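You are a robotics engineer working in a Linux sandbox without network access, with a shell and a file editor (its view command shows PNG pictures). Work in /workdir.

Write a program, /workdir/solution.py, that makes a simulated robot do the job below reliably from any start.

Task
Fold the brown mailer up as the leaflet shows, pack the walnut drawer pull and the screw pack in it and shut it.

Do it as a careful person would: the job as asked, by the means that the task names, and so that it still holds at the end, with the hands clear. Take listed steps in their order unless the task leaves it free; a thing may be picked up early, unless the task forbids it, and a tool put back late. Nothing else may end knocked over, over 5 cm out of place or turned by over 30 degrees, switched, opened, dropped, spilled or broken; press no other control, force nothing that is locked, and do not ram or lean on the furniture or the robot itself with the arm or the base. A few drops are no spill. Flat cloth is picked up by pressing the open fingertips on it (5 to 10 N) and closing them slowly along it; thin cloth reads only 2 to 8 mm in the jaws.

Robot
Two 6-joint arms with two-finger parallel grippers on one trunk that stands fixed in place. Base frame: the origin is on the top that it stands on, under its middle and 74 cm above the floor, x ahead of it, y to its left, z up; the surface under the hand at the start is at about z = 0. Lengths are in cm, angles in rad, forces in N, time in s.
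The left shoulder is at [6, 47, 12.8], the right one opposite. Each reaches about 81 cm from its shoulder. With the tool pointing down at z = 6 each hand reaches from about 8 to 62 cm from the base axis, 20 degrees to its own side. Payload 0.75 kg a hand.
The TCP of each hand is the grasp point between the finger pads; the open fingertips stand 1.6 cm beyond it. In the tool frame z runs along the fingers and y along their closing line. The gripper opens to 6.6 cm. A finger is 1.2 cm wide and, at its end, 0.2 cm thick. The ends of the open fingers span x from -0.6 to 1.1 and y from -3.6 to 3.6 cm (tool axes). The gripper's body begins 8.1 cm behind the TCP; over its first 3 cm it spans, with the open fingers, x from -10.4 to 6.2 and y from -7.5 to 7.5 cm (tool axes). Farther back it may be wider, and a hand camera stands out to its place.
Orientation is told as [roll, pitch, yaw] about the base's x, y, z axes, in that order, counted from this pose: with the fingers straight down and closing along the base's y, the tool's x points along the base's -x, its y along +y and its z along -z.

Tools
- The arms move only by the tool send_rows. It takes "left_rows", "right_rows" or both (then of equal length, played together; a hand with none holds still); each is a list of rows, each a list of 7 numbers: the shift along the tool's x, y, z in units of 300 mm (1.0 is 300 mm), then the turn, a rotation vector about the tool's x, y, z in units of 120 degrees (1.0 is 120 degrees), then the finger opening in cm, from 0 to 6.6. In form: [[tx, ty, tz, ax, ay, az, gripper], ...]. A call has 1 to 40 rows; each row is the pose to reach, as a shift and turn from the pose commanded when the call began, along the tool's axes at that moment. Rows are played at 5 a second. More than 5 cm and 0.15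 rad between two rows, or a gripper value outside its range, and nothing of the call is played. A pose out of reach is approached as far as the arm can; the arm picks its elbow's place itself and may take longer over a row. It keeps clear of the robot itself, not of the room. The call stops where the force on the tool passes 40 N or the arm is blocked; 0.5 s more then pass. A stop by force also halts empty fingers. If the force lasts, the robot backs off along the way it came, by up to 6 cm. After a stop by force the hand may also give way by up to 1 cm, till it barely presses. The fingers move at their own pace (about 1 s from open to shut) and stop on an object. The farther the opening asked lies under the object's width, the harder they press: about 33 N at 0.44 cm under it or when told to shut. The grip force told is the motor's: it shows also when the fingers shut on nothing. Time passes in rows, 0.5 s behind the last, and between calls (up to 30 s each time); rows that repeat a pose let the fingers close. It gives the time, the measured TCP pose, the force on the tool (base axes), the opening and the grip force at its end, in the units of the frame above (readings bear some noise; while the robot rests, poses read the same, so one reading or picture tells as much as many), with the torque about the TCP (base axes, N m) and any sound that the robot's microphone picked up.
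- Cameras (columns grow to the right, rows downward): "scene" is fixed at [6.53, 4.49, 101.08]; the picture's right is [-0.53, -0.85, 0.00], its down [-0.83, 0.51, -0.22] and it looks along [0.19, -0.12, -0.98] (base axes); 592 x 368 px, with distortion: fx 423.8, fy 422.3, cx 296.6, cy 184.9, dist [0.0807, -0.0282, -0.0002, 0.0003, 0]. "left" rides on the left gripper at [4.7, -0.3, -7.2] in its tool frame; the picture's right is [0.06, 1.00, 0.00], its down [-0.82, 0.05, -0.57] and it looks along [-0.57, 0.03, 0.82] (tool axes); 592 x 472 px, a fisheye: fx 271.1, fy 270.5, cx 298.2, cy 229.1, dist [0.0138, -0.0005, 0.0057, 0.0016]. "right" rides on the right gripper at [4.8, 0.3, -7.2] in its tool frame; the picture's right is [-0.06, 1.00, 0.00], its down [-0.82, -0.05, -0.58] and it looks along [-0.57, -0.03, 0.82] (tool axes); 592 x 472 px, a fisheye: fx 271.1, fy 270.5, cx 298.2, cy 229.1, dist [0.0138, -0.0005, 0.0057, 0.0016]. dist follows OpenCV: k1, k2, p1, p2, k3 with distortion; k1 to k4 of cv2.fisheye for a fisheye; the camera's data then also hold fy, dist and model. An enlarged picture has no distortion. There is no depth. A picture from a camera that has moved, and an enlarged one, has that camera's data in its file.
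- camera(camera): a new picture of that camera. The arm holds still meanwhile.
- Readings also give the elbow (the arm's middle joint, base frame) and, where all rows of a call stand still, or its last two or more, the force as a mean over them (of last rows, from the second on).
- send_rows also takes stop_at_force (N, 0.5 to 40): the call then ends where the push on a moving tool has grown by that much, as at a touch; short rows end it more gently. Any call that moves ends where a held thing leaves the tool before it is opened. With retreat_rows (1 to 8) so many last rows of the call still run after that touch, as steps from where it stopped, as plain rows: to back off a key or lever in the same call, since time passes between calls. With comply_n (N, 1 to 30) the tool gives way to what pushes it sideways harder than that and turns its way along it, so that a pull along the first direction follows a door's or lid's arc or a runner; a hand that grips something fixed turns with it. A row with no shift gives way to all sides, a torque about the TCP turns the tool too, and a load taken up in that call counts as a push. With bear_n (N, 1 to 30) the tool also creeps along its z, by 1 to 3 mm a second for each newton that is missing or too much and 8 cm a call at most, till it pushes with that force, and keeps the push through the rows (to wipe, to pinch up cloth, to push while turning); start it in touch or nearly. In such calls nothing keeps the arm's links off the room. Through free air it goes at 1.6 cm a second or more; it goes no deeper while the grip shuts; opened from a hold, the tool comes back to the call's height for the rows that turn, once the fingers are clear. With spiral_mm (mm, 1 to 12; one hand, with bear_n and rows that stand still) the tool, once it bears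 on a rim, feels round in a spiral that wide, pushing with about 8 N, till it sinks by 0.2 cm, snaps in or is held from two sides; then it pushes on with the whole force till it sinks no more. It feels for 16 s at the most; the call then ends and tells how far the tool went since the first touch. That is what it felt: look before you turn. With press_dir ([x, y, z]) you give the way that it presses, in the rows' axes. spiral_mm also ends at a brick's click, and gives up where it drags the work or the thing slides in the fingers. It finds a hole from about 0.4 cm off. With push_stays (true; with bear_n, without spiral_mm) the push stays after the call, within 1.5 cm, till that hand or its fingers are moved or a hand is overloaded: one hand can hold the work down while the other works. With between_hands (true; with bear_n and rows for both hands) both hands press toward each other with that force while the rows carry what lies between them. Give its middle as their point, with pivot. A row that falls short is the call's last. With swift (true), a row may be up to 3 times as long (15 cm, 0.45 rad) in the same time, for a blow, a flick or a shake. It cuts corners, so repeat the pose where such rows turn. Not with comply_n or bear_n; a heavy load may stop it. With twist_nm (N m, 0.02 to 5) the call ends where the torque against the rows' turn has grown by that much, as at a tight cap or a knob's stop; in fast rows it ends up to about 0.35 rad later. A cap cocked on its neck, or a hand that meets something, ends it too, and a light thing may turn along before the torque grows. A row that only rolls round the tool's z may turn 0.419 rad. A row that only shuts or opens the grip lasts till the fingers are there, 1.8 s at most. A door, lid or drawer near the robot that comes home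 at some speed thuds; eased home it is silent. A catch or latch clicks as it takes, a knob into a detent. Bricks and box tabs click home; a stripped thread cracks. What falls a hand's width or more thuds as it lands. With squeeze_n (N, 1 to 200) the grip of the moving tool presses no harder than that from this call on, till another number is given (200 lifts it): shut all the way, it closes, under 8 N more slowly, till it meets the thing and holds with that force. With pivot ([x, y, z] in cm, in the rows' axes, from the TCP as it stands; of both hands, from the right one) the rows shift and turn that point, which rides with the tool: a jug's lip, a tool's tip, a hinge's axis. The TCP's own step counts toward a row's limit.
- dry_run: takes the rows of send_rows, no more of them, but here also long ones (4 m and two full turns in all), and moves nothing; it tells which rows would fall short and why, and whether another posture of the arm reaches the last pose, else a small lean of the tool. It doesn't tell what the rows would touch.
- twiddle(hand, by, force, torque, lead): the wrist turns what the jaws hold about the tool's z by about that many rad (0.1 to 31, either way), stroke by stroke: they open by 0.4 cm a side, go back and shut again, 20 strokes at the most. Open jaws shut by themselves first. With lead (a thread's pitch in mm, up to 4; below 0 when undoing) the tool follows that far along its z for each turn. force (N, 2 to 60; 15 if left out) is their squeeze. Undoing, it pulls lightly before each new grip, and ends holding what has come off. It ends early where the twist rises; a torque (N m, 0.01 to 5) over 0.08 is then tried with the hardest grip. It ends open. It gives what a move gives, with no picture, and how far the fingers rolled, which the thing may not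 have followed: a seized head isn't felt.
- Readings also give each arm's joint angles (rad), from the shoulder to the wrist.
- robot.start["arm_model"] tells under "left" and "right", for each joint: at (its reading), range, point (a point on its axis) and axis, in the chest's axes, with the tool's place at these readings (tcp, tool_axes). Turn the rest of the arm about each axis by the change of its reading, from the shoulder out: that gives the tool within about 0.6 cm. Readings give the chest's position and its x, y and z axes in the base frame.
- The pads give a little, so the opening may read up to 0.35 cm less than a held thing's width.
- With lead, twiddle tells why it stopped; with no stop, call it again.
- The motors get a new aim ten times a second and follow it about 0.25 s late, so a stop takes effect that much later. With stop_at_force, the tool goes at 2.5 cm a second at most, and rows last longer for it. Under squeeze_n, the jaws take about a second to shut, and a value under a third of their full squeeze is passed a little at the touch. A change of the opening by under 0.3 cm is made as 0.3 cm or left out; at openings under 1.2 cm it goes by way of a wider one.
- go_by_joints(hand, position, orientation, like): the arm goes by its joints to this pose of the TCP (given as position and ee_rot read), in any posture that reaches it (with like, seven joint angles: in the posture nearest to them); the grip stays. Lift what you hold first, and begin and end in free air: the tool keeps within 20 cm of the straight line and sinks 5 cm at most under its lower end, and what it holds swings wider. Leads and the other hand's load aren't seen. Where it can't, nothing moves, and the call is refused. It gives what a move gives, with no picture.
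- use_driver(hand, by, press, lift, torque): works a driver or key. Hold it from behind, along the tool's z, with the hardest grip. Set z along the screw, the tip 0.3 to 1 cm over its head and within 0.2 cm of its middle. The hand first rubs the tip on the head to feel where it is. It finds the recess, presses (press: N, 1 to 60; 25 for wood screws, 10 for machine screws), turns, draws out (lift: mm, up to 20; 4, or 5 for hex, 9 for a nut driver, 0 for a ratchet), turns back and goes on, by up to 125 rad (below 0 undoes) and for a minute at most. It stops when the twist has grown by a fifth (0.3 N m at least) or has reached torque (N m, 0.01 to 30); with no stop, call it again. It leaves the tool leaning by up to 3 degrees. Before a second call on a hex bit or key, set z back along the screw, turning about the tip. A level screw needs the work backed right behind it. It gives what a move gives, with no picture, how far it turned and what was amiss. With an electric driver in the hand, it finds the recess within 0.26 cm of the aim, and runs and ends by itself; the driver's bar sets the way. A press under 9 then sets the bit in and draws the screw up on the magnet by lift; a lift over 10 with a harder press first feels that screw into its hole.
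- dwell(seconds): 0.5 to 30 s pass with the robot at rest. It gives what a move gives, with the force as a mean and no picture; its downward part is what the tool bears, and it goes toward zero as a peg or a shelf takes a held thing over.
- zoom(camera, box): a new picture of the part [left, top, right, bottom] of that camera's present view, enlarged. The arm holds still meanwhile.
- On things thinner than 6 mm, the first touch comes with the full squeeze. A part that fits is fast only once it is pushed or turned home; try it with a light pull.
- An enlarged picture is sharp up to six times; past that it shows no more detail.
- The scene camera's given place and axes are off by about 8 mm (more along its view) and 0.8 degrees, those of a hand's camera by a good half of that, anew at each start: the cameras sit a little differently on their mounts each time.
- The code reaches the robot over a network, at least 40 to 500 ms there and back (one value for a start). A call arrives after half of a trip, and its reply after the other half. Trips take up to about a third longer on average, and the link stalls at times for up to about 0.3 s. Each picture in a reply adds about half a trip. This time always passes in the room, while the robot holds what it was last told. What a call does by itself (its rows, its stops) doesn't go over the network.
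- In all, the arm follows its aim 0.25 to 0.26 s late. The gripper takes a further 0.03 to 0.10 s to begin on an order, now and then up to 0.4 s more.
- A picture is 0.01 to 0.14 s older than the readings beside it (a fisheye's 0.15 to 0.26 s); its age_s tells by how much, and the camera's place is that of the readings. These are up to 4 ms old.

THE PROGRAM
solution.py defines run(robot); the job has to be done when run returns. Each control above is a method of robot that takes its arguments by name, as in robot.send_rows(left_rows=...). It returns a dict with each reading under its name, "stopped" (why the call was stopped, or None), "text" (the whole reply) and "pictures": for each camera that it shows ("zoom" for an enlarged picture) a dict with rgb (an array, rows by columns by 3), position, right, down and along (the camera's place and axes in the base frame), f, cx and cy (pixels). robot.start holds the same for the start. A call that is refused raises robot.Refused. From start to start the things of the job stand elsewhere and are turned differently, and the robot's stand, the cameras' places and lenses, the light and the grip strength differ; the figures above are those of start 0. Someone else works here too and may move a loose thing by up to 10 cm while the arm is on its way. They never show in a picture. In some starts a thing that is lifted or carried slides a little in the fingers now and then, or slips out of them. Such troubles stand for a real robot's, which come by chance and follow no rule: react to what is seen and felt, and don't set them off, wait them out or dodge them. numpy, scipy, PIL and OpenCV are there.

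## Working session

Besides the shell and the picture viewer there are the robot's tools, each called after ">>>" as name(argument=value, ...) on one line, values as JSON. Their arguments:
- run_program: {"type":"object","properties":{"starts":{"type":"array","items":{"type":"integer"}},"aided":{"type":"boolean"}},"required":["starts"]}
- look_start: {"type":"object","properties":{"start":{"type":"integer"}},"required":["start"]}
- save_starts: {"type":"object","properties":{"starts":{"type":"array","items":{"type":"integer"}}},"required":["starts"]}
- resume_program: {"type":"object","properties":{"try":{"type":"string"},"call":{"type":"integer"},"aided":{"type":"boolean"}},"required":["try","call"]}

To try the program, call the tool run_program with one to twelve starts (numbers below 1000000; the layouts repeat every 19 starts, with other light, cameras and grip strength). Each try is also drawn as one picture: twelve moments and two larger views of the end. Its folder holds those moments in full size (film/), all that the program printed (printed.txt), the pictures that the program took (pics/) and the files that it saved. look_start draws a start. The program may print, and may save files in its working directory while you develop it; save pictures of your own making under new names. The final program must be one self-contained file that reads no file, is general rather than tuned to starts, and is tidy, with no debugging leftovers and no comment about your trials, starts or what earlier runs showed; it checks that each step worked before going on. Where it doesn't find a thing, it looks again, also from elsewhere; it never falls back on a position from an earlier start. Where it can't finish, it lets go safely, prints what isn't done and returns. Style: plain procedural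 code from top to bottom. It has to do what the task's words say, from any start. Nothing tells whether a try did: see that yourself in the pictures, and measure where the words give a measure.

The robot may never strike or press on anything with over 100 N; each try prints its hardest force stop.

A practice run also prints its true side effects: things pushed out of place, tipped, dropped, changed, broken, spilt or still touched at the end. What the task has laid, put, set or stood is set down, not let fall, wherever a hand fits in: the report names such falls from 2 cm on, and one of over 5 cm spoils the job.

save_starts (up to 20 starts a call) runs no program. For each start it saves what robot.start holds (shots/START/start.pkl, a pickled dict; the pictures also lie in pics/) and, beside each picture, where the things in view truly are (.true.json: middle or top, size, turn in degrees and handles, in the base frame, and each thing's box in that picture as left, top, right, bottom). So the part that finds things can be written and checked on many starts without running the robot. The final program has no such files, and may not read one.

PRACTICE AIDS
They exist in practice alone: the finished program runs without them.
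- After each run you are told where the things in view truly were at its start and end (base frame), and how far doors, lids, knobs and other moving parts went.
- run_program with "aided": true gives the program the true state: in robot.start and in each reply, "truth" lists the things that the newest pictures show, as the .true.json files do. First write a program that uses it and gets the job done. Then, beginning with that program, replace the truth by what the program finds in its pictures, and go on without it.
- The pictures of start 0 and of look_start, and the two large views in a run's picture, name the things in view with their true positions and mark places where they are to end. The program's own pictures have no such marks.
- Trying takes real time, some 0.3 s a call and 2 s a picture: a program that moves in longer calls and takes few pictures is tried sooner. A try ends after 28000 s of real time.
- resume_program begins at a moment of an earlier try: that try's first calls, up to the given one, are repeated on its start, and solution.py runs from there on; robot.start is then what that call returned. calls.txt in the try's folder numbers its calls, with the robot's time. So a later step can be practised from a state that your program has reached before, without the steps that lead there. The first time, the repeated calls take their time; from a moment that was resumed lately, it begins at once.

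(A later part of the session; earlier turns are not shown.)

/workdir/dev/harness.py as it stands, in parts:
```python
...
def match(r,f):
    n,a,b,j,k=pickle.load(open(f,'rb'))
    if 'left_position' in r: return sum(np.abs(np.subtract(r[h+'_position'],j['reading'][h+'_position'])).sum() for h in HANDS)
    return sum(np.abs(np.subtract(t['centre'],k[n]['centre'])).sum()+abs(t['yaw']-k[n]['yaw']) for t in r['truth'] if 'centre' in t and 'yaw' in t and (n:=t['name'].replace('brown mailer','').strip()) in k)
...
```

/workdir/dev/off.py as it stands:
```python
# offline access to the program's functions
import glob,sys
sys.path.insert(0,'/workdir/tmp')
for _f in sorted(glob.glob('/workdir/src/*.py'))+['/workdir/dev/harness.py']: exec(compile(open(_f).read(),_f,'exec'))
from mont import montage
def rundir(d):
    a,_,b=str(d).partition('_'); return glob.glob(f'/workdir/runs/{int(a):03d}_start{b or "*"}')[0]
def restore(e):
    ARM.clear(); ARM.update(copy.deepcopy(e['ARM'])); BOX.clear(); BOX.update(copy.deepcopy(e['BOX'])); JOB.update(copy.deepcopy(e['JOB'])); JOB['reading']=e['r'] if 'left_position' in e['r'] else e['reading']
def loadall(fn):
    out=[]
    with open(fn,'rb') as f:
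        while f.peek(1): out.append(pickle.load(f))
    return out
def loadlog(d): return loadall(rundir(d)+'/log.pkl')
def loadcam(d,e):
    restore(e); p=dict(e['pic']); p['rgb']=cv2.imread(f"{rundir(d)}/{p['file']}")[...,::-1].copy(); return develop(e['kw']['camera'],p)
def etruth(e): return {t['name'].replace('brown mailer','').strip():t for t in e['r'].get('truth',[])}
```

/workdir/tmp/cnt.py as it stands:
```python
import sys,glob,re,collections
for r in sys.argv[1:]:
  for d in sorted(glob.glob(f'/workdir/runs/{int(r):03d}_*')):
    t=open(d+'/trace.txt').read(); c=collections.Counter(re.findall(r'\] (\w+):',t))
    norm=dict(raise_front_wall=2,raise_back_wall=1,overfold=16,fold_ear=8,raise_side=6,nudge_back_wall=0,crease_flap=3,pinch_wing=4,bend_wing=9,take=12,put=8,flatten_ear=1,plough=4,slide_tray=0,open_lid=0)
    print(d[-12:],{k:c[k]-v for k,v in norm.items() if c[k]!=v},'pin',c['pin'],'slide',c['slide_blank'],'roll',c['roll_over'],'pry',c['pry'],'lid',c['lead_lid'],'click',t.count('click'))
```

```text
truly, at the end (base frame, cm): brown mailer middle [16.0, 1.1, 0.2], turned -91.0 degrees; walnut drawer pull middle [14.3, 1.2, 1.6], turned 89.0 degrees; brown mailer inside top [16.4, 1.1, 0.3], turned -91.0 degrees; brown mailer left wall top middle [16.2, 10.1, 5.4], turned to 93.6 degrees (shut 90.0, open 0.0); brown mailer right wall top middle [15.8, -7.9, 5.5], turned to 90.5 degrees (shut 90.0, open 0.0); brown mailer left back ear middle [19.1, 10.0, 2.6], turned to 89.4 degrees (shut 90.0, open 0.0); brown mailer left outer wall middle [16.3, 10.4, 2.8], turned to 89.5 degrees (shut 90.0, open 0.0); brown mailer left lid wing middle [16.3, 8.9, 3.4], turned to 103.0 degrees (shut 90.0, open 0.0); brown mailer left inner wall middle [16.2, 9.7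, 2.8], turned to 85.6 degrees (shut 90.0, open 0.0); brown mailer right back ear middle [18.7, -8.0, 2.6], turned to 89.4 degrees (shut 90.0, open 0.0); brown mailer right outer wall middle [15.8, -8.3, 2.8], turned to 89.5 degrees (shut 90.0, open 0.0); brown mailer left front ear middle [13.3, 10.2, 2.7], turned to 89.4 degrees (shut 90.0, open 0.0); brown mailer right lid wing middle [15.9, -6.7, 3.4], turned to 103.0 degrees (shut 90.0, open 0.0); brown mailer right inner wall middle [15.8, -7.6, 2.9], turned to 88.7 degrees (shut 90.0, open 0.0); brown mailer right front ear middle [12.8, -7.9, 2.7], turned to 89.4 degrees (shut 90.0, open 0.0); brown mailer lid middle [16.1, 1.1, 5.2], turned to 91.4 degrees (shut 90.0, open 0.0)
truly, parts that move: brown mailer right inner wall turns from 90 (shut) to 0 (open) degrees: 0 at the start, 0 to 117.7 on the way, 88.7 at the end; brown mailer right lid wing turns from 90 (shut) to 0 (open) degrees: 0 at the start, -4 to 172 on the way, 103 at the end; brown mailer right back ear turns from 90 (shut) to 0 (open) degrees: 0 at the start, -27.8 to 165.3 on the way, 89.4 at the end; brown mailer right wall top turns from 90 (shut) to 0 (open) degrees: -0 at the start, -0.6 to 99.6 on the way, 90.5 at the end; brown mailer right outer wall turns from 90 (shut) to 0 (open) degrees: -0 at the start, -0.1 to 90.5 on the way, 89.5 at the end; brown mailer left lid wing turns from 90 (shut) to 0 (open) degrees: 0 at the start, 0 to 172 on the way, 103 at the end; brown mailer left inner wall turns from 90 (shut) to 0 (open) degrees: -0 at the start, -0 to 133.9 on the way, 85.6 at the end; brown mailer left back ear turns from 90 (shut) to 0 (open) degrees: 0 at the start, -27.8 to 165.8 on the way, 89.4 at the end
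The mailer is folded, packed and shut.

start 138: the program ran to its end; ended at 1006 s after 432 calls; force stops 1, the hardest at 40 N; side effects: none; picture: runs/062_start138/film.png
truly, at the start (base frame, cm): brown mailer middle [18.2, 7.7, 0.2], turned -105.0 degrees; walnut drawer pull middle [16.1, -28.4, 1.3], turned -128.0 degrees; brown mailer inside top [18.6, 7.6, 0.3], turned -105.0 degrees; screw pack middle [27.0, -25.2, 1.1], turned -168.0 degrees; brown mailer lid middle [33.1, 3.6, 0.2], turned to -0.0 degrees (shut 90.0, open 0.0); brown mailer tuck flap middle [40.1, 1.7, 0.2], turned to -0.0 degrees (shut 90.0, open 0.0); brown mailer right lid wing middle [30.5, -6.2, 0.2], turned to 0.0 degrees (shut 90.0, open 0.0); brown mailer back wall middle [25.7, 5.6, 0.2], turned to -0.0 degrees (shut 90.0, open 0.0); brown mailer left lid wing middle [35.8, 13.3, 0.2], turned to 0.0 degrees (shut 90.0, open 0.0); brown mailer right back ear middle [22.6, -5.2, 0.2], turned to 0.0 degrees (shut 90.0, open 0.0); mailer leaflet middle [53.3, 15.3, 13.3], turned -89.0 degrees; brown mailer left back ear middle [28.5, 16.5, 0.2], turned to 0.0 degrees (shut 90.0, open 0.0); brown mailer right outer wall middle [15.0, -3.9, 0.2], turned to -0.0 degrees (shut 90.0, open 0.0); brown mailer left outer wall middle [21.4, 19.2, 0.2], turned to -0.0 degrees (shut 90.0, open 0.0); brown mailer right wall top middle [14.3, -6.8, 0.2], turned to -0.0 degrees (shut 90.0, open 0.0); brown mailer left wall top middle [22.1, 22.1, 0.2], turned to -0.0 degrees (shut 90.0, open 0.0)
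truly, at the end (base frame, cm): brown mailer middle [16.6, 1.2, 0.2], turned -92.0 degrees; walnut drawer pull middle [14.8, 1.1, 1.6], turned -92.0 degrees; brown mailer inside top [16.9, 1.2, 0.3], turned -92.0 degrees; brown mailer left wall top middle [16.8, 10.2, 5.4], turned to 94.8 degrees (shut 90.0, open 0.0); brown mailer right wall top middle [16.3, -7.8, 5.5], turned to 90.6 degrees (shut 90.0, open 0.0); brown mailer left outer wall middle [16.9, 10.5, 2.8], turned to 89.5 degrees (shut 90.0, open 0.0); brown mailer left lid wing middle [16.9, 9.0, 3.4], turned to 103.0 degrees (shut 90.0, open 0.0); brown mailer left back ear middle [19.7, 10.1, 2.6], turned to 89.4 degrees (shut 90.0, open 0.0); brown mailer left inner wall middle [16.8, 9.8, 2.8], turned to 84.4 degrees (shut 90.0, open 0.0); brown mailer left front ear middle [13.9, 10.3, 2.7], turned to 89.4 degrees (shut 90.0, open 0.0); brown mailer right outer wall middle [16.2, -8.2, 2.8], turned to 89.5 degrees (shut 90.0, open 0.0); brown mailer right back ear middle [19.1, -7.9, 2.6], turned to 89.4 degrees (shut 90.0, open 0.0); brown mailer right lid wing middle [16.3, -6.6, 3.4], turned to 103.0 degrees (shut 90.0, open 0.0); brown mailer right inner wall middle [16.3, -7.4, 2.9], turned to 88.6 degrees (shut 90.0, open 0.0); brown mailer right front ear middle [13.3, -7.7, 2.7], turned to 89.4 degrees (shut 90.0, open 0.0); brown mailer lid middle [16.6, 1.2, 5.2], turned to 91.3 degrees (shut 90.0, open 0.0)
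truly, parts that move: brown mailer lid turns from 90 (shut) to 0 (open) degrees: -0 at the start, -39 to 91.3 on the way, 91.3 at the end; brown mailer tuck flap turns from 90 (shut) to 0 (open) degrees: -0 at the start, -0.8 to 115.5 on the way, 88.2 at the end; brown mailer right lid wing turns from 90 (shut) to 0 (open) degrees: 0 at the start, -2.4 to 172 on the way, 103 at the end; brown mailer back wall turns from 90 (shut) to 0 (open) degrees: -0 at the start, -0 to 147.3 on the way, 91.3 at the end; brown mailer left lid wing turns from 90 (shut) to 0 (open) degrees: 0 at the start, -0.3 to 172 on the way, 103 at the end; brown mailer right back ear turns from 90 (shut) to 0 (open) degrees: 0 at the start, -26.6 to 163.1 on the way, 89.4 at the end; brown mailer left back ear turns from 90 (shut) to 0 (open) degrees: 0 at the start, -26.6 to 166.2 on the way, 89.4 at the end; brown mailer right outer wall turns from 90 (shut) to 0 (open) degrees: -0 at the start, -0.1 to 90.5 on the way, 89.5 at the end
The mailer is folded, packed and shut.

start 141: the program ran to its end; ended at 979 s after 419 calls; force stops 0; side effects: none; picture: runs/062_start141/film.png
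truly, at the start (base frame, cm): brown mailer middle [26.9, -0.2, 0.2], turned -51.0 degrees; walnut drawer pull middle [39.9, -33.7, 1.3], turned -151.0 degrees; brown mailer inside top [27.2, 0.0, 0.3], turned -51.0 degrees; screw pack middle [16.4, -33.7, 1.1], turned -50.0 degrees; brown mailer left lid wing middle [32.7, 17.4, 0.2], turned to 0.0 degrees (shut 90.0, open 0.0); brown mailer tuck flap middle [44.6, 14.0, 0.2], turned to -0.0 degrees (shut 90.0, open 0.0); brown mailer right inner wall middle [38.1, -14.1, 0.2], turned to 0.0 degrees (shut 90.0, open 0.0); brown mailer right front ear middle [28.0, -13.8, 0.2], turned to -0.0 degrees (shut 90.0, open 0.0); brown mailer right wall top middle [36.3, -11.9, 0.2], turned to -0.0 degrees (shut 90.0, open 0.0); brown mailer left back ear middle [25.9, 13.3, 0.2], turned to 0.0 degrees (shut 90.0, open 0.0); brown mailer right outer wall middle [34.4, -9.6, 0.2], turned to -0.0 degrees (shut 90.0, open 0.0); brown mailer lid middle [39.0, 9.5, 0.2], turned to -0.0 degrees (shut 90.0, open 0.0)
truly, at the end (base frame, cm): brown mailer middle [16.4, 1.1, 0.2], turned -91.0 degrees; walnut drawer pull middle [14.7, 0.9, 1.6], turned -91.0 degrees; brown mailer inside top [16.8, 1.0, 0.3], turned -91.0 degrees; brown mailer left wall top middle [16.6, 10.1, 5.4], turned to 93.7 degrees (shut 90.0, open 0.0); brown mailer right wall top middle [16.2, -8.0, 5.5], turned to 90.2 degrees (shut 90.0, open 0.0); brown mailer left outer wall middle [16.6, 10.4, 2.8], turned to 89.5 degrees (shut 90.0, open 0.0); brown mailer left back ear middle [19.4, 10.0, 2.6], turned to 89.4 degrees (shut 90.0, open 0.0); brown mailer left lid wing middle [16.6, 8.8, 3.4], turned to 102.9 degrees (shut 90.0, open 0.0);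 brown mailer right outer wall middle [16.2, -8.3, 2.8], turned to 89.5 degrees (shut 90.0, open 0.0); brown mailer left inner wall middle [16.5, 9.7, 2.8], turned to 85.5 degrees (shut 90.0, open 0.0); brown mailer right back ear middle [19.1, -8.0, 2.6], turned to 89.4 degrees (shut 90.0, open 0.0); brown mailer right lid wing middle [16.3, -6.7, 3.4], turned to 102.9 degrees (shut 90.0, open 0.0); brown mailer right inner wall middle [16.2, -7.6, 2.9], turned to 89.0 degrees (shut 90.0, open 0.0); brown mailer left front ear middle [13.6, 10.1, 2.7], turned to 89.4 degrees (shut 90.0, open 0.0); brown mailer right front ear middle [13.2, -7.9, 2.7], turned to 89.4 degrees (shut 90.0, open 0.0); brown mailer lid middle [16.4, 1.1, 5.2], turned to 91.3 degrees (shut 90.0, open 0.0)
truly, parts that move: brown mailer left lid wing turns from 90 (shut) to 0 (open) degrees: 0 at the start, 0 to 172 on the way, 102.9 at the end; brown mailer tuck flap turns from 90 (shut) to 0 (open) degrees: -0 at the start, -0.1 to 117 on the way, 88.2 at the end; brown mailer right inner wall turns from 90 (shut) to 0 (open) degrees: 0 at the start, 0 to 133.8 on the way, 89 at the end; brown mailer right front ear turns from 90 (shut) to 0 (open) degrees: -0 at the start, -34.2 to 165.1 on the way, 89.4 at the end; brown mailer right wall top turns from 90 (shut) to 0 (open) degrees: -0 at the start, -0.8 to 99.5 on the way, 90.2 at the end; brown mailer left back ear turns from 90 (shut) to 0 (open) degrees: 0 at the start, -29.1 to 163.6 on the way, 89.4 at the end; brown mailer right outer wall turns from 90 (shut) to 0 (open) degrees: -0 at the start, -0.3 to 90.6 on the way, 89.5 at the end; brown mailer lid turns from 90 (shut) to 0 (open) degrees: -0 at the start, -39.9 to 91.3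 on the way, 91.3 at the end
The mailer is folded, packed and shut.

start 146: the program ran to its end; ended at 1173 s after 462 calls; force stops 0; side effects: none; picture: runs/062_start146/film.png
truly, at the start (base frame, cm): brown mailer middle [15.7, -2.2, 0.2], turned 79.0 degrees; walnut drawer pull middle [34.1, 9.7, 1.3], turned -40.0 degrees; brown mailer inside top [15.4, -2.1, 0.3], turned 79.0 degrees; screw pack middle [11.0, 22.1, 1.1], turned 71.0 degrees; brown mailer front wall middle [23.4, -3.7, 0.2], turned to 0.0 degrees (shut 90.0, open 0.0); brown mailer left front ear middle [21.1, -14.7, 0.2], turned to -0.0 degrees (shut 90.0, open 0.0); brown mailer right front ear middle [25.4, 7.4, 0.2], turned to -0.0 degrees (shut 90.0, open 0.0); brown mailer left outer wall middle [13.5, -14.0, 0.2], turned to -0.0 degrees (shut 90.0, open 0.0); brown mailer left wall top middle [12.9, -16.9, 0.2], turned to -0.0 degrees (shut 90.0, open 0.0); brown mailer right outer wall middle [18.0, 9.6, 0.2], turned to -0.0 degrees (shut 90.0, open 0.0); brown mailer left inner wall middle [12.3, -19.7, 0.2], turned to -0.0 degrees (shut 90.0, open 0.0); brown mailer back wall middle [8.1, -0.7, 0.2], turned to -0.0 degrees (shut 90.0, open 0.0); brown mailer right wall top middle [18.6, 12.5, 0.2], turned to -0.0 degrees (shut 90.0, open 0.0); brown mailer left back ear middle [6.1, -11.8, 0.2], turned to 0.0 degrees (shut 90.0, open 0.0); brown mailer right inner wall middle [19.1, 15.4, 0.2], turned to 0.0 degrees (shut 90.0, open 0.0); brown mailer right back ear middle [10.4, 10.3, 0.2], turned to 0.0 degrees (shut 90.0, open 0.0)
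truly, at the end (base frame, cm): brown mailer middle [18.6, 1.6, 0.2], turned -86.0 degrees; walnut drawer pull middle [16.7, 1.8, 1.6], turned -87.0 degrees; brown mailer left wall top middle [17.9, 10.6, 5.4], turned to 94.9 degrees (shut 90.0, open 0.0); brown mailer right wall top middle [19.2, -7.4, 5.4], turned to 91.4 degrees (shut 90.0, open 0.0); brown mailer left outer wall middle [17.9, 10.9, 2.8], turned to 89.5 degrees (shut 90.0, open 0.0); brown mailer left lid wing middle [18.1, 9.3, 3.4], turned to 103.1 degrees (shut 90.0, open 0.0); brown mailer left inner wall middle [17.9, 10.2, 2.8], turned to 84.3 degrees (shut 90.0, open 0.0); brown mailer right outer wall middle [19.3, -7.8, 2.8], turned to 89.5 degrees (shut 90.0, open 0.0); brown mailer right lid wing middle [19.2, -6.2, 3.4], turned to 103.0 degrees (shut 90.0, open 0.0); brown mailer left front ear middle [15.0, 10.3, 2.7], turned to 89.4 degrees (shut 90.0, open 0.0); brown mailer right inner wall middle [19.2, -7.0, 2.9], turned to 87.9 degrees (shut 90.0, open 0.0); brown mailer right front ear middle [16.3, -7.6, 2.7], turned to 89.4 degrees (shut 90.0, open 0.0); brown mailer lid middle [18.6, 1.6, 5.2], turned to 91.3 degrees (shut 90.0, open 0.0); brown mailer back wall middle [23.7, 2.0, 2.8], turned to 91.3 degrees (shut 90.0, open 0.0); brown mailer tuck flap middle [13.7, 1.2, 2.7], turned to 88.2 degrees (shut 90.0, open 0.0); brown mailer front wall middle [13.4, 1.2, 2.8], turned to 89.1 degrees (shut 90.0, open 0.0)
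truly, parts that move: brown mailer front wall turns from 90 (shut) to 0 (open) degrees: 0 at the start, 0 to 147.3 on the way, 89.1 at the end; brown mailer left front ear turns from 90 (shut) to 0 (open) degrees: -0 at the start, -30 to 128.9 on the way, 89.4 at the end; brown mailer right front ear turns from 90 (shut) to 0 (open) degrees: -0 at the start, -30.2 to 164.2 on the way, 89.4 at the end; brown mailer left outer wall turns from 90 (shut) to 0 (open) degrees: -0 at the start, -2.6 to 90.5 on the way, 89.5 at the end; brown mailer left wall top turns from 90 (shut) to 0 (open) degrees: -0 at the start, -0.8 to 99.7 on the way, 94.9 at the end; brown mailer right outer wall turns from 90 (shut) to 0 (open) degrees: -0 at the start, -0.1 to 90.6 on the way, 89.5 at the end; brown mailer left inner wall turns from 90 (shut) to 0 (open) degrees: -0 at the start, -0 to 107.2 on the way, 84.3 at the end; brown mailer back wall turns from 90 (shut) to 0 (open) degrees: -0 at the start, -0 to 147.6 on the way, 91.3 at the end
The mailer is folded, packed and shut.

start 147: the program ran to its end; ended at 1144 s after 425 calls; force stops 0; side effects: none; picture: runs/062_start147/film.png
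truly, at the start (base frame, cm): brown mailer middle [16.7, 4.1, 0.2], turned -116.0 degrees; walnut drawer pull middle [14.0, -21.0, 1.3], turned 13.0 degrees; brown mailer inside top [17.1, 3.9, 0.3], turned -116.0 degrees; screw pack middle [10.5, -32.1, 1.1], turned -152.0 degrees; brown mailer lid middle [30.6, -2.7, 0.2], turned to -0.0 degrees (shut 90.0, open 0.0); brown mailer back wall middle [23.7, 0.7, 0.2], turned to -0.0 degrees (shut 90.0, open 0.0); brown mailer tuck flap middle [37.2, -5.8, 0.2], turned to -0.0 degrees (shut 90.0, open 0.0); brown mailer left lid wing middle [35.1, 6.4, 0.2], turned to 0.0 degrees (shut 90.0, open 0.0); brown mailer right lid wing middle [26.3, -11.8, 0.2], turned to 0.0 degrees (shut 90.0, open 0.0); brown mailer left back ear middle [28.5, 10.8, 0.2], turned to 0.0 degrees (shut 90.0, open 0.0); brown mailer right back ear middle [18.7, -9.4, 0.2], turned to 0.0 degrees (shut 90.0, open 0.0); mailer leaflet middle [53.1, 0.2, 13.3], turned -89.0 degrees; brown mailer left outer wall middle [21.9, 14.9, 0.2], turned to -0.0 degrees (shut 90.0, open 0.0); brown mailer right outer wall middle [11.5, -6.7, 0.2], turned to -0.0 degrees (shut 90.0, open 0.0); brown mailer left wall top middle [23.2, 17.6, 0.2], turned to -0.0 degrees (shut 90.0, open 0.0); brown mailer right wall top middle [10.2, -9.4, 0.2], turned to -0.0 degrees (shut 90.0, open 0.0)
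truly, at the end (base frame, cm): brown mailer middle [16.5, 0.8, 0.2], turned -93.0 degrees; walnut drawer pull middle [14.9, 0.9, 1.6], turned 87.0 degrees; brown mailer inside top [16.9, 0.8, 0.3], turned -93.0 degrees; brown mailer left wall top middle [16.9, 9.8, 5.4], turned to 93.9 degrees (shut 90.0, open 0.0); brown mailer right wall top middle [16.0, -8.2, 5.5], turned to 83.7 degrees (shut 90.0, open 0.0); brown mailer left outer wall middle [16.9, 10.2, 2.8], turned to 89.5 degrees (shut 90.0, open 0.0); brown mailer left lid wing middle [16.9, 8.6, 3.4], turned to 103.0 degrees (shut 90.0, open 0.0); brown mailer left back ear middle [19.7, 9.7, 2.6], turned to 89.4 degrees (shut 90.0, open 0.0); brown mailer left inner wall middle [16.9, 9.4, 2.8], turned to 85.3 degrees (shut 90.0, open 0.0); brown mailer right back ear middle [18.9, -8.3, 2.6], turned to 89.4 degrees (shut 90.0, open 0.0); brown mailer right outer wall middle [16.0, -8.5, 2.8], turned to 89.5 degrees (shut 90.0, open 0.0); brown mailer right lid wing middle [16.2, -7.0, 3.4], turned to 103.1 degrees (shut 90.0, open 0.0); brown mailer right inner wall middle [16.1, -7.8, 3.0], turned to 95.5 degrees (shut 90.0, open 0.0); brown mailer left front ear middle [13.9, 10.0, 2.7], turned to 89.4 degrees (shut 90.0, open 0.0); brown mailer right front ear middle [13.1, -8.1, 2.7], turned to 89.4 degrees (shut 90.0, open 0.0); brown mailer lid middle [16.5, 0.8, 5.2], turned to 91.4 degrees (shut 90.0, open 0.0)
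truly, parts that move: brown mailer lid turns from 90 (shut) to 0 (open) degrees: -0 at the start, -37.8 to 91.4 on the way, 91.4 at the end; brown mailer back wall turns from 90 (shut) to 0 (open) degrees: -0 at the start, -0 to 148.3 on the way, 91.3 at the end; brown mailer tuck flap turns from 90 (shut) to 0 (open) degrees: -0 at the start, -1.7 to 117 on the way, 88.1 at the end; brown mailer left lid wing turns from 90 (shut) to 0 (open) degrees: 0 at the start, 0 to 172 on the way, 103 at the end; brown mailer right lid wing turns from 90 (shut) to 0 (open) degrees: 0 at the start, -2.8 to 172 on the way, 103.1 at the end; brown mailer left back ear turns from 90 (shut) to 0 (open) degrees: 0 at the start, -28.3 to 162.7 on the way, 89.4 at the end; brown mailer right back ear turns from 90 (shut) to 0 (open) degrees: 0 at the start, -28.3 to 159.5 on the way, 89.4 at the end; brown mailer left outer wall turns from 90 (shut) to 0 (open) degrees: -0 at the start, -4.1 to 90.5 on the way, 89.5 at the end
The mailer is folded, packed and shut.

start 155: the program ran to its end; ended at 1158 s after 492 calls; force stops 0; side effects: none; picture: runs/062_start155/film.png
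truly, at the start (base frame, cm): brown mailer middle [23.6, 1.2, 0.2], turned 66.0 degrees; walnut drawer pull middle [20.6, 32.7, 1.3], turned 167.0 degrees; brown mailer inside top [23.2, 1.3, 0.3], turned 66.0 degrees; screw pack middle [26.6, 24.1, 1.1], turned 159.0 degrees; brown mailer right inner wall middle [30.7, 17.6, 0.2], turned to 0.0 degrees (shut 90.0, open 0.0); brown mailer right wall top middle [29.6, 14.9, 0.2], turned to -0.0 degrees (shut 90.0, open 0.0); brown mailer right back ear middle [21.1, 14.5, 0.2], turned to 0.0 degrees (shut 90.0, open 0.0); brown mailer right outer wall middle [28.4, 12.2, 0.2], turned to -0.0 degrees (shut 90.0, open 0.0); brown mailer right lid wing middle [13.4, 16.6, 0.2], turned to 0.0 degrees (shut 90.0, open 0.0); brown mailer left front ear middle [26.1, -12.2, 0.2], turned to -0.0 degrees (shut 90.0, open 0.0); brown mailer right front ear middle [35.1, 8.4, 0.2], turned to -0.0 degrees (shut 90.0, open 0.0); brown mailer left inner wall middle [16.5, -15.2, 0.2], turned to -0.0 degrees (shut 90.0, open 0.0)
truly, at the end (base frame, cm): brown mailer middle [18.6, 1.6, 0.2], turned -86.0 degrees; walnut drawer pull middle [17.2, 1.6, 1.6], turned 93.0 degrees; brown mailer left wall top middle [18.0, 10.6, 5.4], turned to 94.9 degrees (shut 90.0, open 0.0); brown mailer right wall top middle [19.3, -7.4, 5.5], turned to 84.3 degrees (shut 90.0, open 0.0); brown mailer left outer wall middle [18.0, 10.9, 2.8], turned to 89.5 degrees (shut 90.0, open 0.0); brown mailer left lid wing middle [18.2, 9.3, 3.4], turned to 103.1 degrees (shut 90.0, open 0.0); brown mailer left inner wall middle [18.0, 10.2, 2.8], turned to 84.3 degrees (shut 90.0, open 0.0); brown mailer right outer wall middle [19.3, -7.7, 2.8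], turned to 89.5 degrees (shut 90.0, open 0.0); brown mailer left front ear middle [15.1, 10.4, 2.7], turned to 89.4 degrees (shut 90.0, open 0.0); brown mailer right inner wall middle [19.3, -7.0, 3.0], turned to 94.9 degrees (shut 90.0, open 0.0); brown mailer right lid wing middle [19.2, -6.2, 3.4], turned to 103.0 degrees (shut 90.0, open 0.0); brown mailer right front ear middle [16.3, -7.6, 2.7], turned to 89.4 degrees (shut 90.0, open 0.0); brown mailer lid middle [18.7, 1.6, 5.2], turned to 91.3 degrees (shut 90.0, open 0.0); brown mailer back wall middle [23.7, 2.0, 2.8], turned to 91.4 degrees (shut 90.0, open 0.0); brown mailer tuck flap middle [13.8, 1.3, 2.7], turned to 88.2 degrees (shut 90.0, open 0.0); brown mailer front wall middle [13.5, 1.2, 2.8], turned to 89.1 degrees (shut 90.0, open 0.0)
truly, parts that move: brown mailer right inner wall turns from 90 (shut) to 0 (open) degrees: 0 at the start, 0 to 122.2 on the way, 94.9 at the end; brown mailer right wall top turns from 90 (shut) to 0 (open) degrees: -0 at the start, -0.6 to 99.3 on the way, 84.3 at the end; brown mailer right back ear turns from 90 (shut) to 0 (open) degrees: 0 at the start, -27.3 to 164.2 on the way, 89.4 at the end; brown mailer right outer wall turns from 90 (shut) to 0 (open) degrees: -0 at the start, -0.2 to 90.5 on the way, 89.5 at the end; brown mailer right lid wing turns from 90 (shut) to 0 (open) degrees: 0 at the start, -3.3 to 172 on the way, 103 at the end; brown mailer left front ear turns from 90 (shut) to 0 (open) degrees: -0 at the start, -28.8 to 134.6 on the way, 89.4 at the end; brown mailer right front ear turns from 90 (shut) to 0 (open) degrees: -0 at the start, -29 to 166.6 on the way, 89.4 at the end; brown mailer left inner wall turns from 90 (shut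) to 0 (open) degrees: -0 at the start, -0 to 110.4 on the way, 84.3 at the end
The mailer is folded, packed and shut.

start 163: the program ran to its end; ended at 1027 s after 438 calls; force stops 0; side effects: none; picture: runs/062_start163/film.png
truly, at the start (base frame, cm): brown mailer middle [31.1, -0.8, 0.2], turned -116.0 degrees; walnut drawer pull middle [11.6, -23.5, 1.3], turned -98.0 degrees; brown mailer inside top [31.4, -1.0, 0.3], turned -116.0 degrees; screw pack middle [42.6, -31.2, 1.1], turned 95.0 degrees; brown mailer left outer wall middle [36.4, 10.0, 0.2], turned to -0.0 degrees (shut 90.0, open 0.0); brown mailer back wall middle [38.1, -4.2, 0.2], turned to -0.0 degrees (shut 90.0, open 0.0); brown mailer left back ear middle [42.9, 5.9, 0.2], turned to 0.0 degrees (shut 90.0, open 0.0); brown mailer left wall top middle [37.7, 12.6, 0.2], turned to -0.0 degrees (shut 90.0, open 0.0); brown mailer front wall middle [24.1, 2.6, 0.2], turned to 0.0 degrees (shut 90.0, open 0.0); brown mailer left front ear middle [29.1, 12.6, 0.2], turned to -0.0 degrees (shut 90.0, open 0.0); brown mailer left inner wall middle [39.0, 15.3, 0.2], turned to -0.0 degrees (shut 90.0, open 0.0); brown mailer lid middle [45.0, -7.6, 0.2], turned to -0.0 degrees (shut 90.0, open 0.0); brown mailer left lid wing middle [49.5, 1.4, 0.2], turned to 0.0 degrees (shut 90.0, open 0.0); brown mailer right outer wall middle [25.8, -11.6, 0.2], turned to -0.0 degrees (shut 90.0, open 0.0); brown mailer right back ear middle [33.0, -14.3, 0.2], turned to 0.0 degrees (shut 90.0, open 0.0); brown mailer right front ear middle [19.3, -7.5, 0.2], turned to -0.0 degrees (shut 90.0, open 0.0)
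truly, at the end (base frame, cm): brown mailer middle [16.9, 1.1, 0.2], turned -93.0 degrees; brown mailer inside top [17.3, 1.1, 0.3], turned -93.0 degrees; screw pack middle [19.5, -1.5, 1.4], turned 85.0 degrees; brown mailer left wall top middle [17.4, 10.2, 5.4], turned to 93.7 degrees (shut 90.0, open 0.0); brown mailer right wall top middle [16.5, -7.9, 5.5], turned to 90.7 degrees (shut 90.0, open 0.0); brown mailer left outer wall middle [17.4, 10.5, 2.8], turned to 89.5 degrees (shut 90.0, open 0.0); brown mailer left lid wing middle [17.4, 8.9, 3.4], turned to 103.0 degrees (shut 90.0, open 0.0); brown mailer left inner wall middle [17.4, 9.8, 2.8], turned to 85.5 degrees (shut 90.0, open 0.0); brown mailer left back ear middle [20.3, 10.0, 2.6], turned to 89.4 degrees (shut 90.0, open 0.0); brown mailer left front ear middle [14.5, 10.3, 2.7], turned to 89.4 degrees (shut 90.0, open 0.0); brown mailer right outer wall middle [16.4, -8.2, 2.8], turned to 89.5 degrees (shut 90.0, open 0.0); brown mailer right back ear middle [19.3, -8.0, 2.6], turned to 89.4 degrees (shut 90.0, open 0.0); brown mailer right lid wing middle [16.6, -6.6, 3.4], turned to 103.0 degrees (shut 90.0, open 0.0); brown mailer right inner wall middle [16.5, -7.5, 2.9], turned to 88.6 degrees (shut 90.0, open 0.0); brown mailer right front ear middle [13.5, -7.7, 2.7], turned to 89.4 degrees (shut 90.0, open 0.0); brown mailer lid middle [17.0, 1.1, 5.2], turned to 91.3 degrees (shut 90.0, open 0.0)
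truly, parts that move: brown mailer left outer wall turns from 90 (shut) to 0 (open) degrees: -0 at the start, -4.9 to 90.5 on the way, 89.5 at the end; brown mailer back wall turns from 90 (shut) to 0 (open) degrees: -0 at the start, -0 to 145.4 on the way, 91.3 at the end; brown mailer left back ear turns from 90 (shut) to 0 (open) degrees: 0 at the start, -21.1 to 168.1 on the way, 89.4 at the end; brown mailer left wall top turns from 90 (shut) to 0 (open) degrees: -0 at the start, -0.7 to 99.5 on the way, 93.7 at the end; brown mailer front wall turns from 90 (shut) to 0 (open) degrees: 0 at the start, 0 to 146.7 on the way, 89.1 at the end; brown mailer left front ear turns from 90 (shut) to 0 (open) degrees: -0 at the start, -27.9 to 129.9 on the way, 89.4 at the end; brown mailer left inner wall turns from 90 (shut) to 0 (open) degrees: -0 at the start, -0 to 131.7 on the way, 85.5 at the end; brown mailer lid turns from 90 (shut) to 0 (open) degrees: -0 at the start, -41.4 to 91.3 on the way, 91.3 at the end
The mailer is folded, packed and shut.
```

```bash
cd /workdir && cat ends && ./ends 62 && python3 tmp/cnt.py 62 2>&1 | tail -30; for s in 135 138; do ls runs/062_start$s; grep -n -i -E "stop|force" runs/062_start$s/calls.txt | head; done
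```

```text
#!/usr/bin/env python3
import sys,glob,cv2,numpy as np
sys.path.insert(0,'/workdir/tmp'); from mont import montage
ims=[]
for d in sorted(glob.glob(f'/workdir/runs/{int(sys.argv[1]):03d}_*')):
    p=sorted(glob.glob(d+'/pics/*.png'))
    for f in (p[-6],p[-3]):
        im=cv2.resize(cv2.imread(f),(220,200),interpolation=cv2.INTER_AREA); cv2.putText(im,d.split('start')[-1],(4,16),0,0.5,(0,0,255),1,cv2.LINE_AA); ims.append(im)
montage(ims,'/workdir/tmp/a.png',6,220)
Traceback (most recent call last):
  File "/workdir/tmp/cnt.py", line 4, in <module>
    t=open(d+'/trace.txt').read(); c=collections.Counter(re.findall(r'\] (\w+):',t))
      ~~~~^^^^^^^^^^^^^^^^
FileNotFoundError: [Errno 2] No such file or directory: '/workdir/runs/062_start132/trace.txt'
calls.txt
film
film.png
pics
printed.txt
solution.py
calls.txt
film
film.png
pics
printed.txt
solution.py
```

View /workdir/runs/062_start135/film.png

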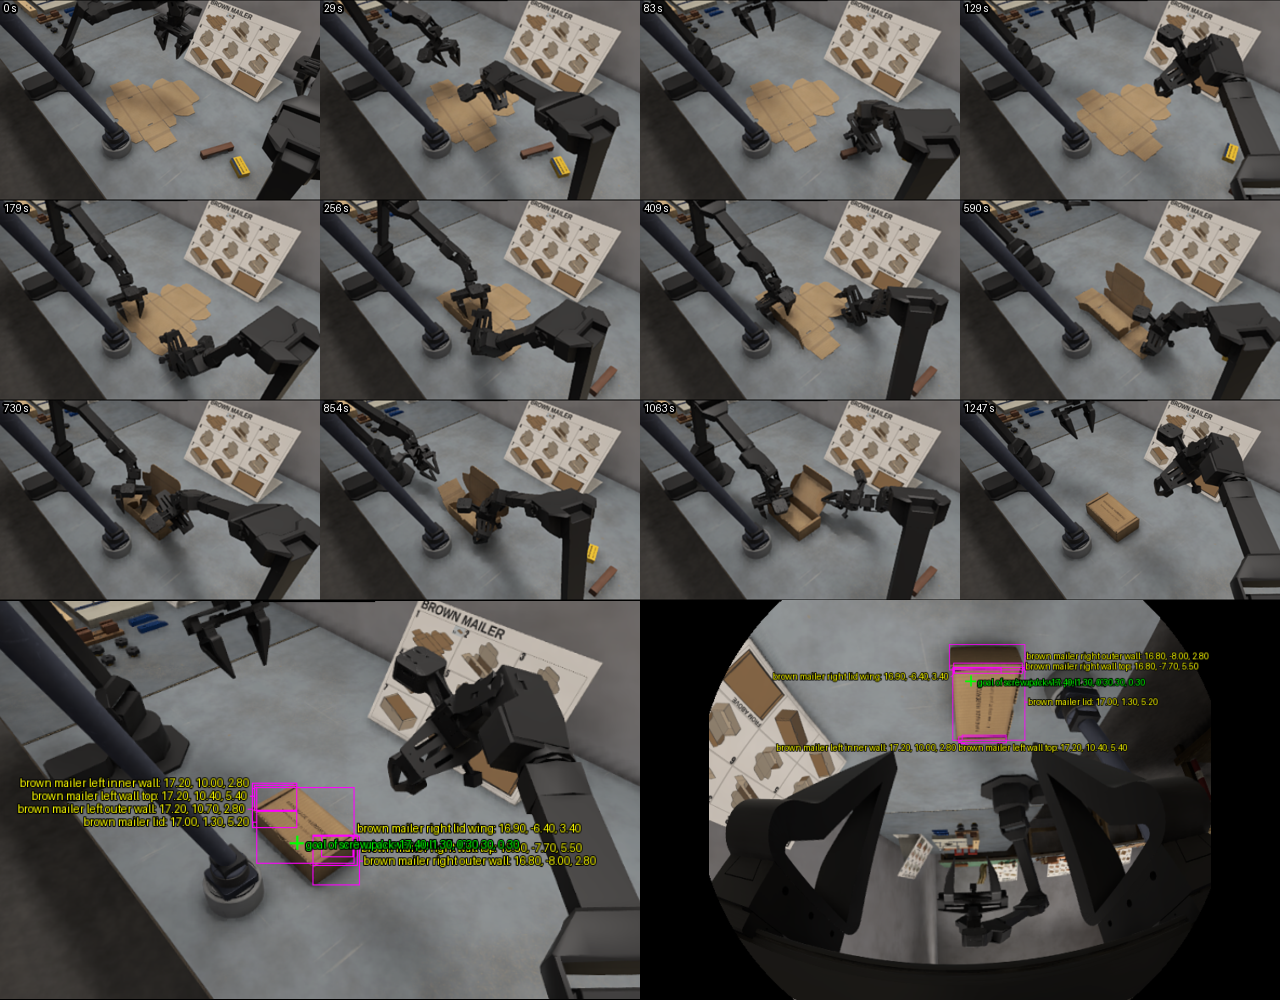

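View /workdir/tmp/a.png

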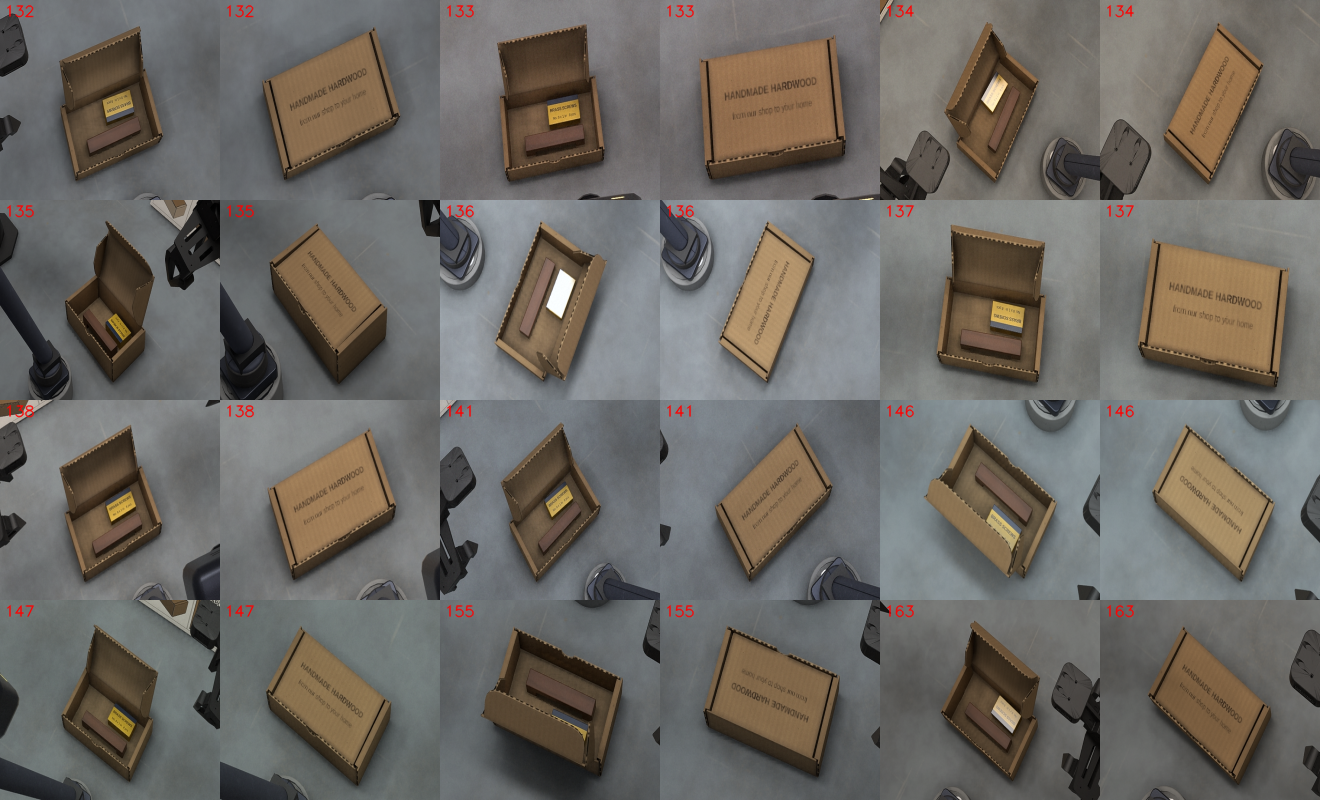

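```bash
cd /workdir && head -5 runs/062_start135/calls.txt; python3 - <<'E'
import re
for s in (135,138,137):
    L=open(f'runs/062_start{s}/calls.txt').read().splitlines()
    out=[];t0=0
    for l in L:
        m=re.findall(r'[\d.]+|[a-z_]+',l)
        n=[x for x in m if re.match(r'[\d.]+$',x)]; w=[x for x in m if x in('send_rows','zoom','camera','go_by_joints')]
        if not w or len(n)<2: continue
        t=float(n[1]); k=int(float(n[0]))
        out.append({'send_rows':f' {t-t0:.0f}','zoom':'z','camera':'c','go_by_joints':' J'}[w[0]]+(f'[{k}]' if k%50==0 else '')); t0=t
    print(s,''.join(out),'\n')
E
cmp solution.py runs/062_start135/solution.py && echo identical
```

```text
1 4.0 s send_rows
2 5.3 s go_by_joints
3 6.6 s go_by_joints
4 8.0 s send_rows
5 8.5 s camera
135  4 J J 1cccz 3cc 4cc 3cc 4cc 3ccc 3 4c 2cc 4c 4c 2c 5 2 4 4 3c 3c 5 2 4 4 4z[50]zz 9 2 3zzz 7 3 3zzz 2cccz 2cc 4cc 3cc 4cc 3cc 5 4zz 3 J 4 2 2 6 2 2 J 4zz[100] 4 J 4 2 2 1 6 2 1 J 4zz 4 3zz 4 J 6 2 9 4 2 5 2 J 4zz 4 2zz 4 J 5 1 2 1 3 2 J 4zz 4 J 5 1[150] 1 1 1 1 9 7 4 2 J 4zz 4 3zz 6 1 1 2 2 1 5 2 4zz 8 2 3 5 9 5 4zz 4 4zz 8 2 2 2 1 1 9 7 6 4[200]zz 8 6 3 2zzzz 5 J 9 4 2 5 J 4zz 5 J 10 4 2 2 J 3zz 5 2 4zzzz 6 J 10 5 2 4 J 4zz 4 J 9[250] 4 2 2 J 4zz 4 2zzz 4 J 8 6 5 9 2 2 J 4zz 11 2 9 1 2 2 2 8 3 2 2 2 2 2 3 3 3 3 4zz 10 2 2 2 3[300] 3 3 3 4zz 7 3zzz 5 J 9 7 6 9 2 2 J 4zz 9 2 2 2 8 1 2 2 2 2 2 3 3 4zz 7 3zzz 8zz 6 9 1[350] 4 2zzzz 8 9 1 4 3zz 11 9 2 2 3zz 5 3 5zzzz 8 9 1 3 3zz 12 9 2 2 3zz 5 3 4c 3c 2c 2[400]c 2c 5 2 3zz 5 4 3zzzz 4c 3c 5 2 4zz 5 4 3zzzzzzz 7 J 6 6 2 2 2 2 2 2 2 3 2 3 2 9[450] 9 5 3 1 J 5 2zzz 

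138  4 J J 1cccz 2cc 3cc 3cc 4cc 3ccc 2 4cc 2c 2c 2c 4 1 3 5 2c 2c 4 1 4 4 4zzz[50] 8 2 2zzz 7 2 2zzz 2cccz 2cc 3cc 3cc 4cc 3cc 5 4zz 3 J 3 2 1 1 1 1 1 6 2 1 J 4[100]zz 3 3zz 3 J 5 1 9 3 2 4 1 J 4zz 4 2zz 3 J 5 1 1 1 4 2 J 4zz 4 J 5 1 1 1 1 1 9 7 3 2 J 4z[150]z 4 3zz 5 1 1 1 2 1 1 1 5 2 4zz 6 1 2 5 9 5 3zz 4 4zz 8 1 1 1 1 1 9 7 5 4zz 7 6 3 2zzz[200]z 4 J 9 4 2 4 J 3zz 5 J 9 3 2 2 J 4zz 4 2 4zzzz 5 J 9 5 2 4 J 3zz 4 J 9 4 2 2 J 4zz 4 2[250]zzz 4 J 7 7 4 9 2 2 J 4zz 11 2 9 1 1 1 1 8 2 2 1 1 1 2 2 3 4zz 6 3zzz 4 J 8 7 5 9 1 2 J 4z[300]z 8 1 1 1 8 1 1 1 1 1 2 2 2 3 3 4zz 6 3zzz 8zz 5 9 1 3 2zzzz 7 9 1 4 3zz 11 9 2 2 2zz[350] 4 2 4zzzz 7 9 1 4 3zz 11 9 2 2 2zz 4 2 3c 2c 4 1 3zz 5 5 3zzzz 4c 3c 4 1 4zz 5 4[400] 3zzzzzzz 6 J 6 6 2 2 2 1 1 1 2 2 1 9 9 5 2 2 J 4 2zzz 

137  4 J J 1cccz 2cc 3cc 3cc 4cc 3ccc 2 4cc 2c 2c 2c 4 1 4 4 3c 3c 4 2 4 4 4zzz[50] 8 2 3zzz 7 2 2zzz 2cccz 2cc 4cc 3cc 4cc 3cc 5 4zz 3 J 4 2 1 1 6 2 1 J 4zz 3[100] 3zz 4 J 5 2 9 3 2 5 1 J 4zz 4 2zz 4 J 7 1 1 1 1 1 9 7 3 2 J 4zz 4 3zz 5 1 2 2 5 2 4zz 7[150] 2 2 5 9 5 4zz 4 4zz 8 1 2 1 1 1 9 7 6 4zz 7 6 3 2zzzz 5 J 9 4 2 2 J 3zz 4 J 9 4 2 2 J 3[200]zz 4 2 4zzzz 6 J 9 5 2 4 J 5zz 5 J 10 4 2 2 J 4zz 4 2zzz 4 J 8 6 5 9 2 2 J 4zz 11 2 9 1[250] 1 2 1 8 1 2 1 2 2 2 3 3 4zz 6 3zzz 4 J 8 6 6 9 2 2 J 4zz 8 1 2 1 8 1 2 2 2 2 2 3 3 3 3 4zz[300] 7 3zzz 8zz 6 9 1 4 2zzzz 8 9 1 4 3zz 11 9 2 2 3zz 4 3 5zzzz 8 9 1 3 3zz 11 9 2 2 3[350]zz 5 3 4c 2c 4 2 4zz 5 4 3zzzz 4c 3c 4 1 4zz 5 4 3zzzzzzz 7 J 6 6 2 2 2 1 2 2 2[400] 2 2 9 9 5 2 1 J 5 2zzz 

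identical
```

```bash
cd /workdir && cat mk; cat dev/e.py; cat dev/full.py; ls dev; cat tmp/force.py; cat tmp/ov.py; cat tr
```

```text
#!/bin/bash
# mk experiment.py : build solution.py from the sources, the harness and an experiment
cd /workdir; cat src/*.py dev/harness.py "$@" > solution.py; python3 -m py_compile solution.py
def body():
    r=JOB['robot'].start; JOB['reading']=r; JOB['robot'].note(r); say(r['text']); say({short(k):v for k,v in true_box(KNOWN).items()})
    for h in HANDS: adopt_pose(h)
    BOX.update(true_box(KNOWN)); BOX.update(placed(box_place()+JOB['shift']))
    say(local(fingertip('right',LOWER)),local(fingertip('right',-LOWER)),local(fingertip('left',1)),local(fingertip('left',-1)))
    look('right'); look('left'); look_closely('scene',np.array([at(0,-7,0),at(16,-7,0),at(16,4,0),at(0,4,0)]))
def run(robot): start_dev(robot,body,'/workdir/runs/060_start71/state_82.pkl')
def run(robot): start_dev(robot,steps)
__pycache__
e.py
e_back.py
e_ear.py
e_front.py
fits.py
full.py
harness.py
lib.py
mock.py
mot.py
off.py
opt.py
sub.py
unroll.py
vis0.py
exec(open('/workdir/dev/off.py').read())
import collections
M=collections.defaultdict(list)
for r in sys.argv[1:]:
  for d in sorted(glob.glob(f'/workdir/runs/0{r}_*')):
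    k=d.split('/')[-1].replace('start',''); who={int(n):w for n,w in re.findall(r'\[(\d+) \d+s\] (\w+):',open(d+'/trace.txt').read())}; m=collections.defaultdict(float)
    for e in loadlog(k):
        if e['name']=='send_rows':
            w=who[min(n for n in who if n>=e['n'])]
            for h in HANDS: m[w,h]=max(m[w,h],np.linalg.norm(e['r'][h+'_ft_force']))
    for key,v in m.items(): M[key].append(v)
for key,v in M.items():
    if max(v)>22: print(key,np.sort(np.round(v)).astype(int))
exec(open('/workdir/dev/off.py').read())
for r in sys.argv[1:]:
  for d in sorted(glob.glob(f'/workdir/runs/0{r}_*')):
    k=d.split('/')[-1].replace('start',''); ns=[int(x) for x in re.findall(r'\[(\d+) \d+s\] overfold:',open(d+'/trace.txt').read())]; L={e['n']:e for e in loadlog(k)}; out=''; last=0
    for n in ns:
        e=L[n]; restore(e)
        if BOX['back wall']>10: break
        T=etruth(e); F=box_axes().T@e['r']['right_ft_force']; g=lambda n:f"{T[n]['now']:.0f}" if n in T else '?'
        if n>last+3: out+=f"\n{k}:"; c=0
        c+=1
        if c in (1,3,4,5,6): out+=f" {g('front wall')},{g('right front ear')},{np.linalg.norm(F):.0f}N"
        if c in(6,):
            st=true_box(T); BOX.update(st); BOX.update(placed(box_place()+JOB['shift']*('x' in st))); R,s=panel_frame('front wall',BOX); out+=f" tip{((fingertip('right',LOWER)-s)@R+[0,5.15,0]).round(1)} lag{(box_axes().T@lag('right')).round(1)} F{F.round()}"
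        last=n
    print(out[1:])
#!/bin/bash
# tr RUN START FROM TO
cd /workdir; awk -v a=$3 -v b=$4 '{n=$1; if(n=="!")n=$2; gsub(/\[/,"",n); if(n+0>=a&&n+0<=b)print}' runs/$(printf %03d $((10#$1)))_start$2/trace.txt | grep -v "withdraw:" | sed 's/ (the readings are from after the stop)//; s/the force on the tool passed its limit at //; s/ [0-9]*s\]/]/; s/  */ /g; s/\[ /[/g' | cut -c1-${W:-150}
```

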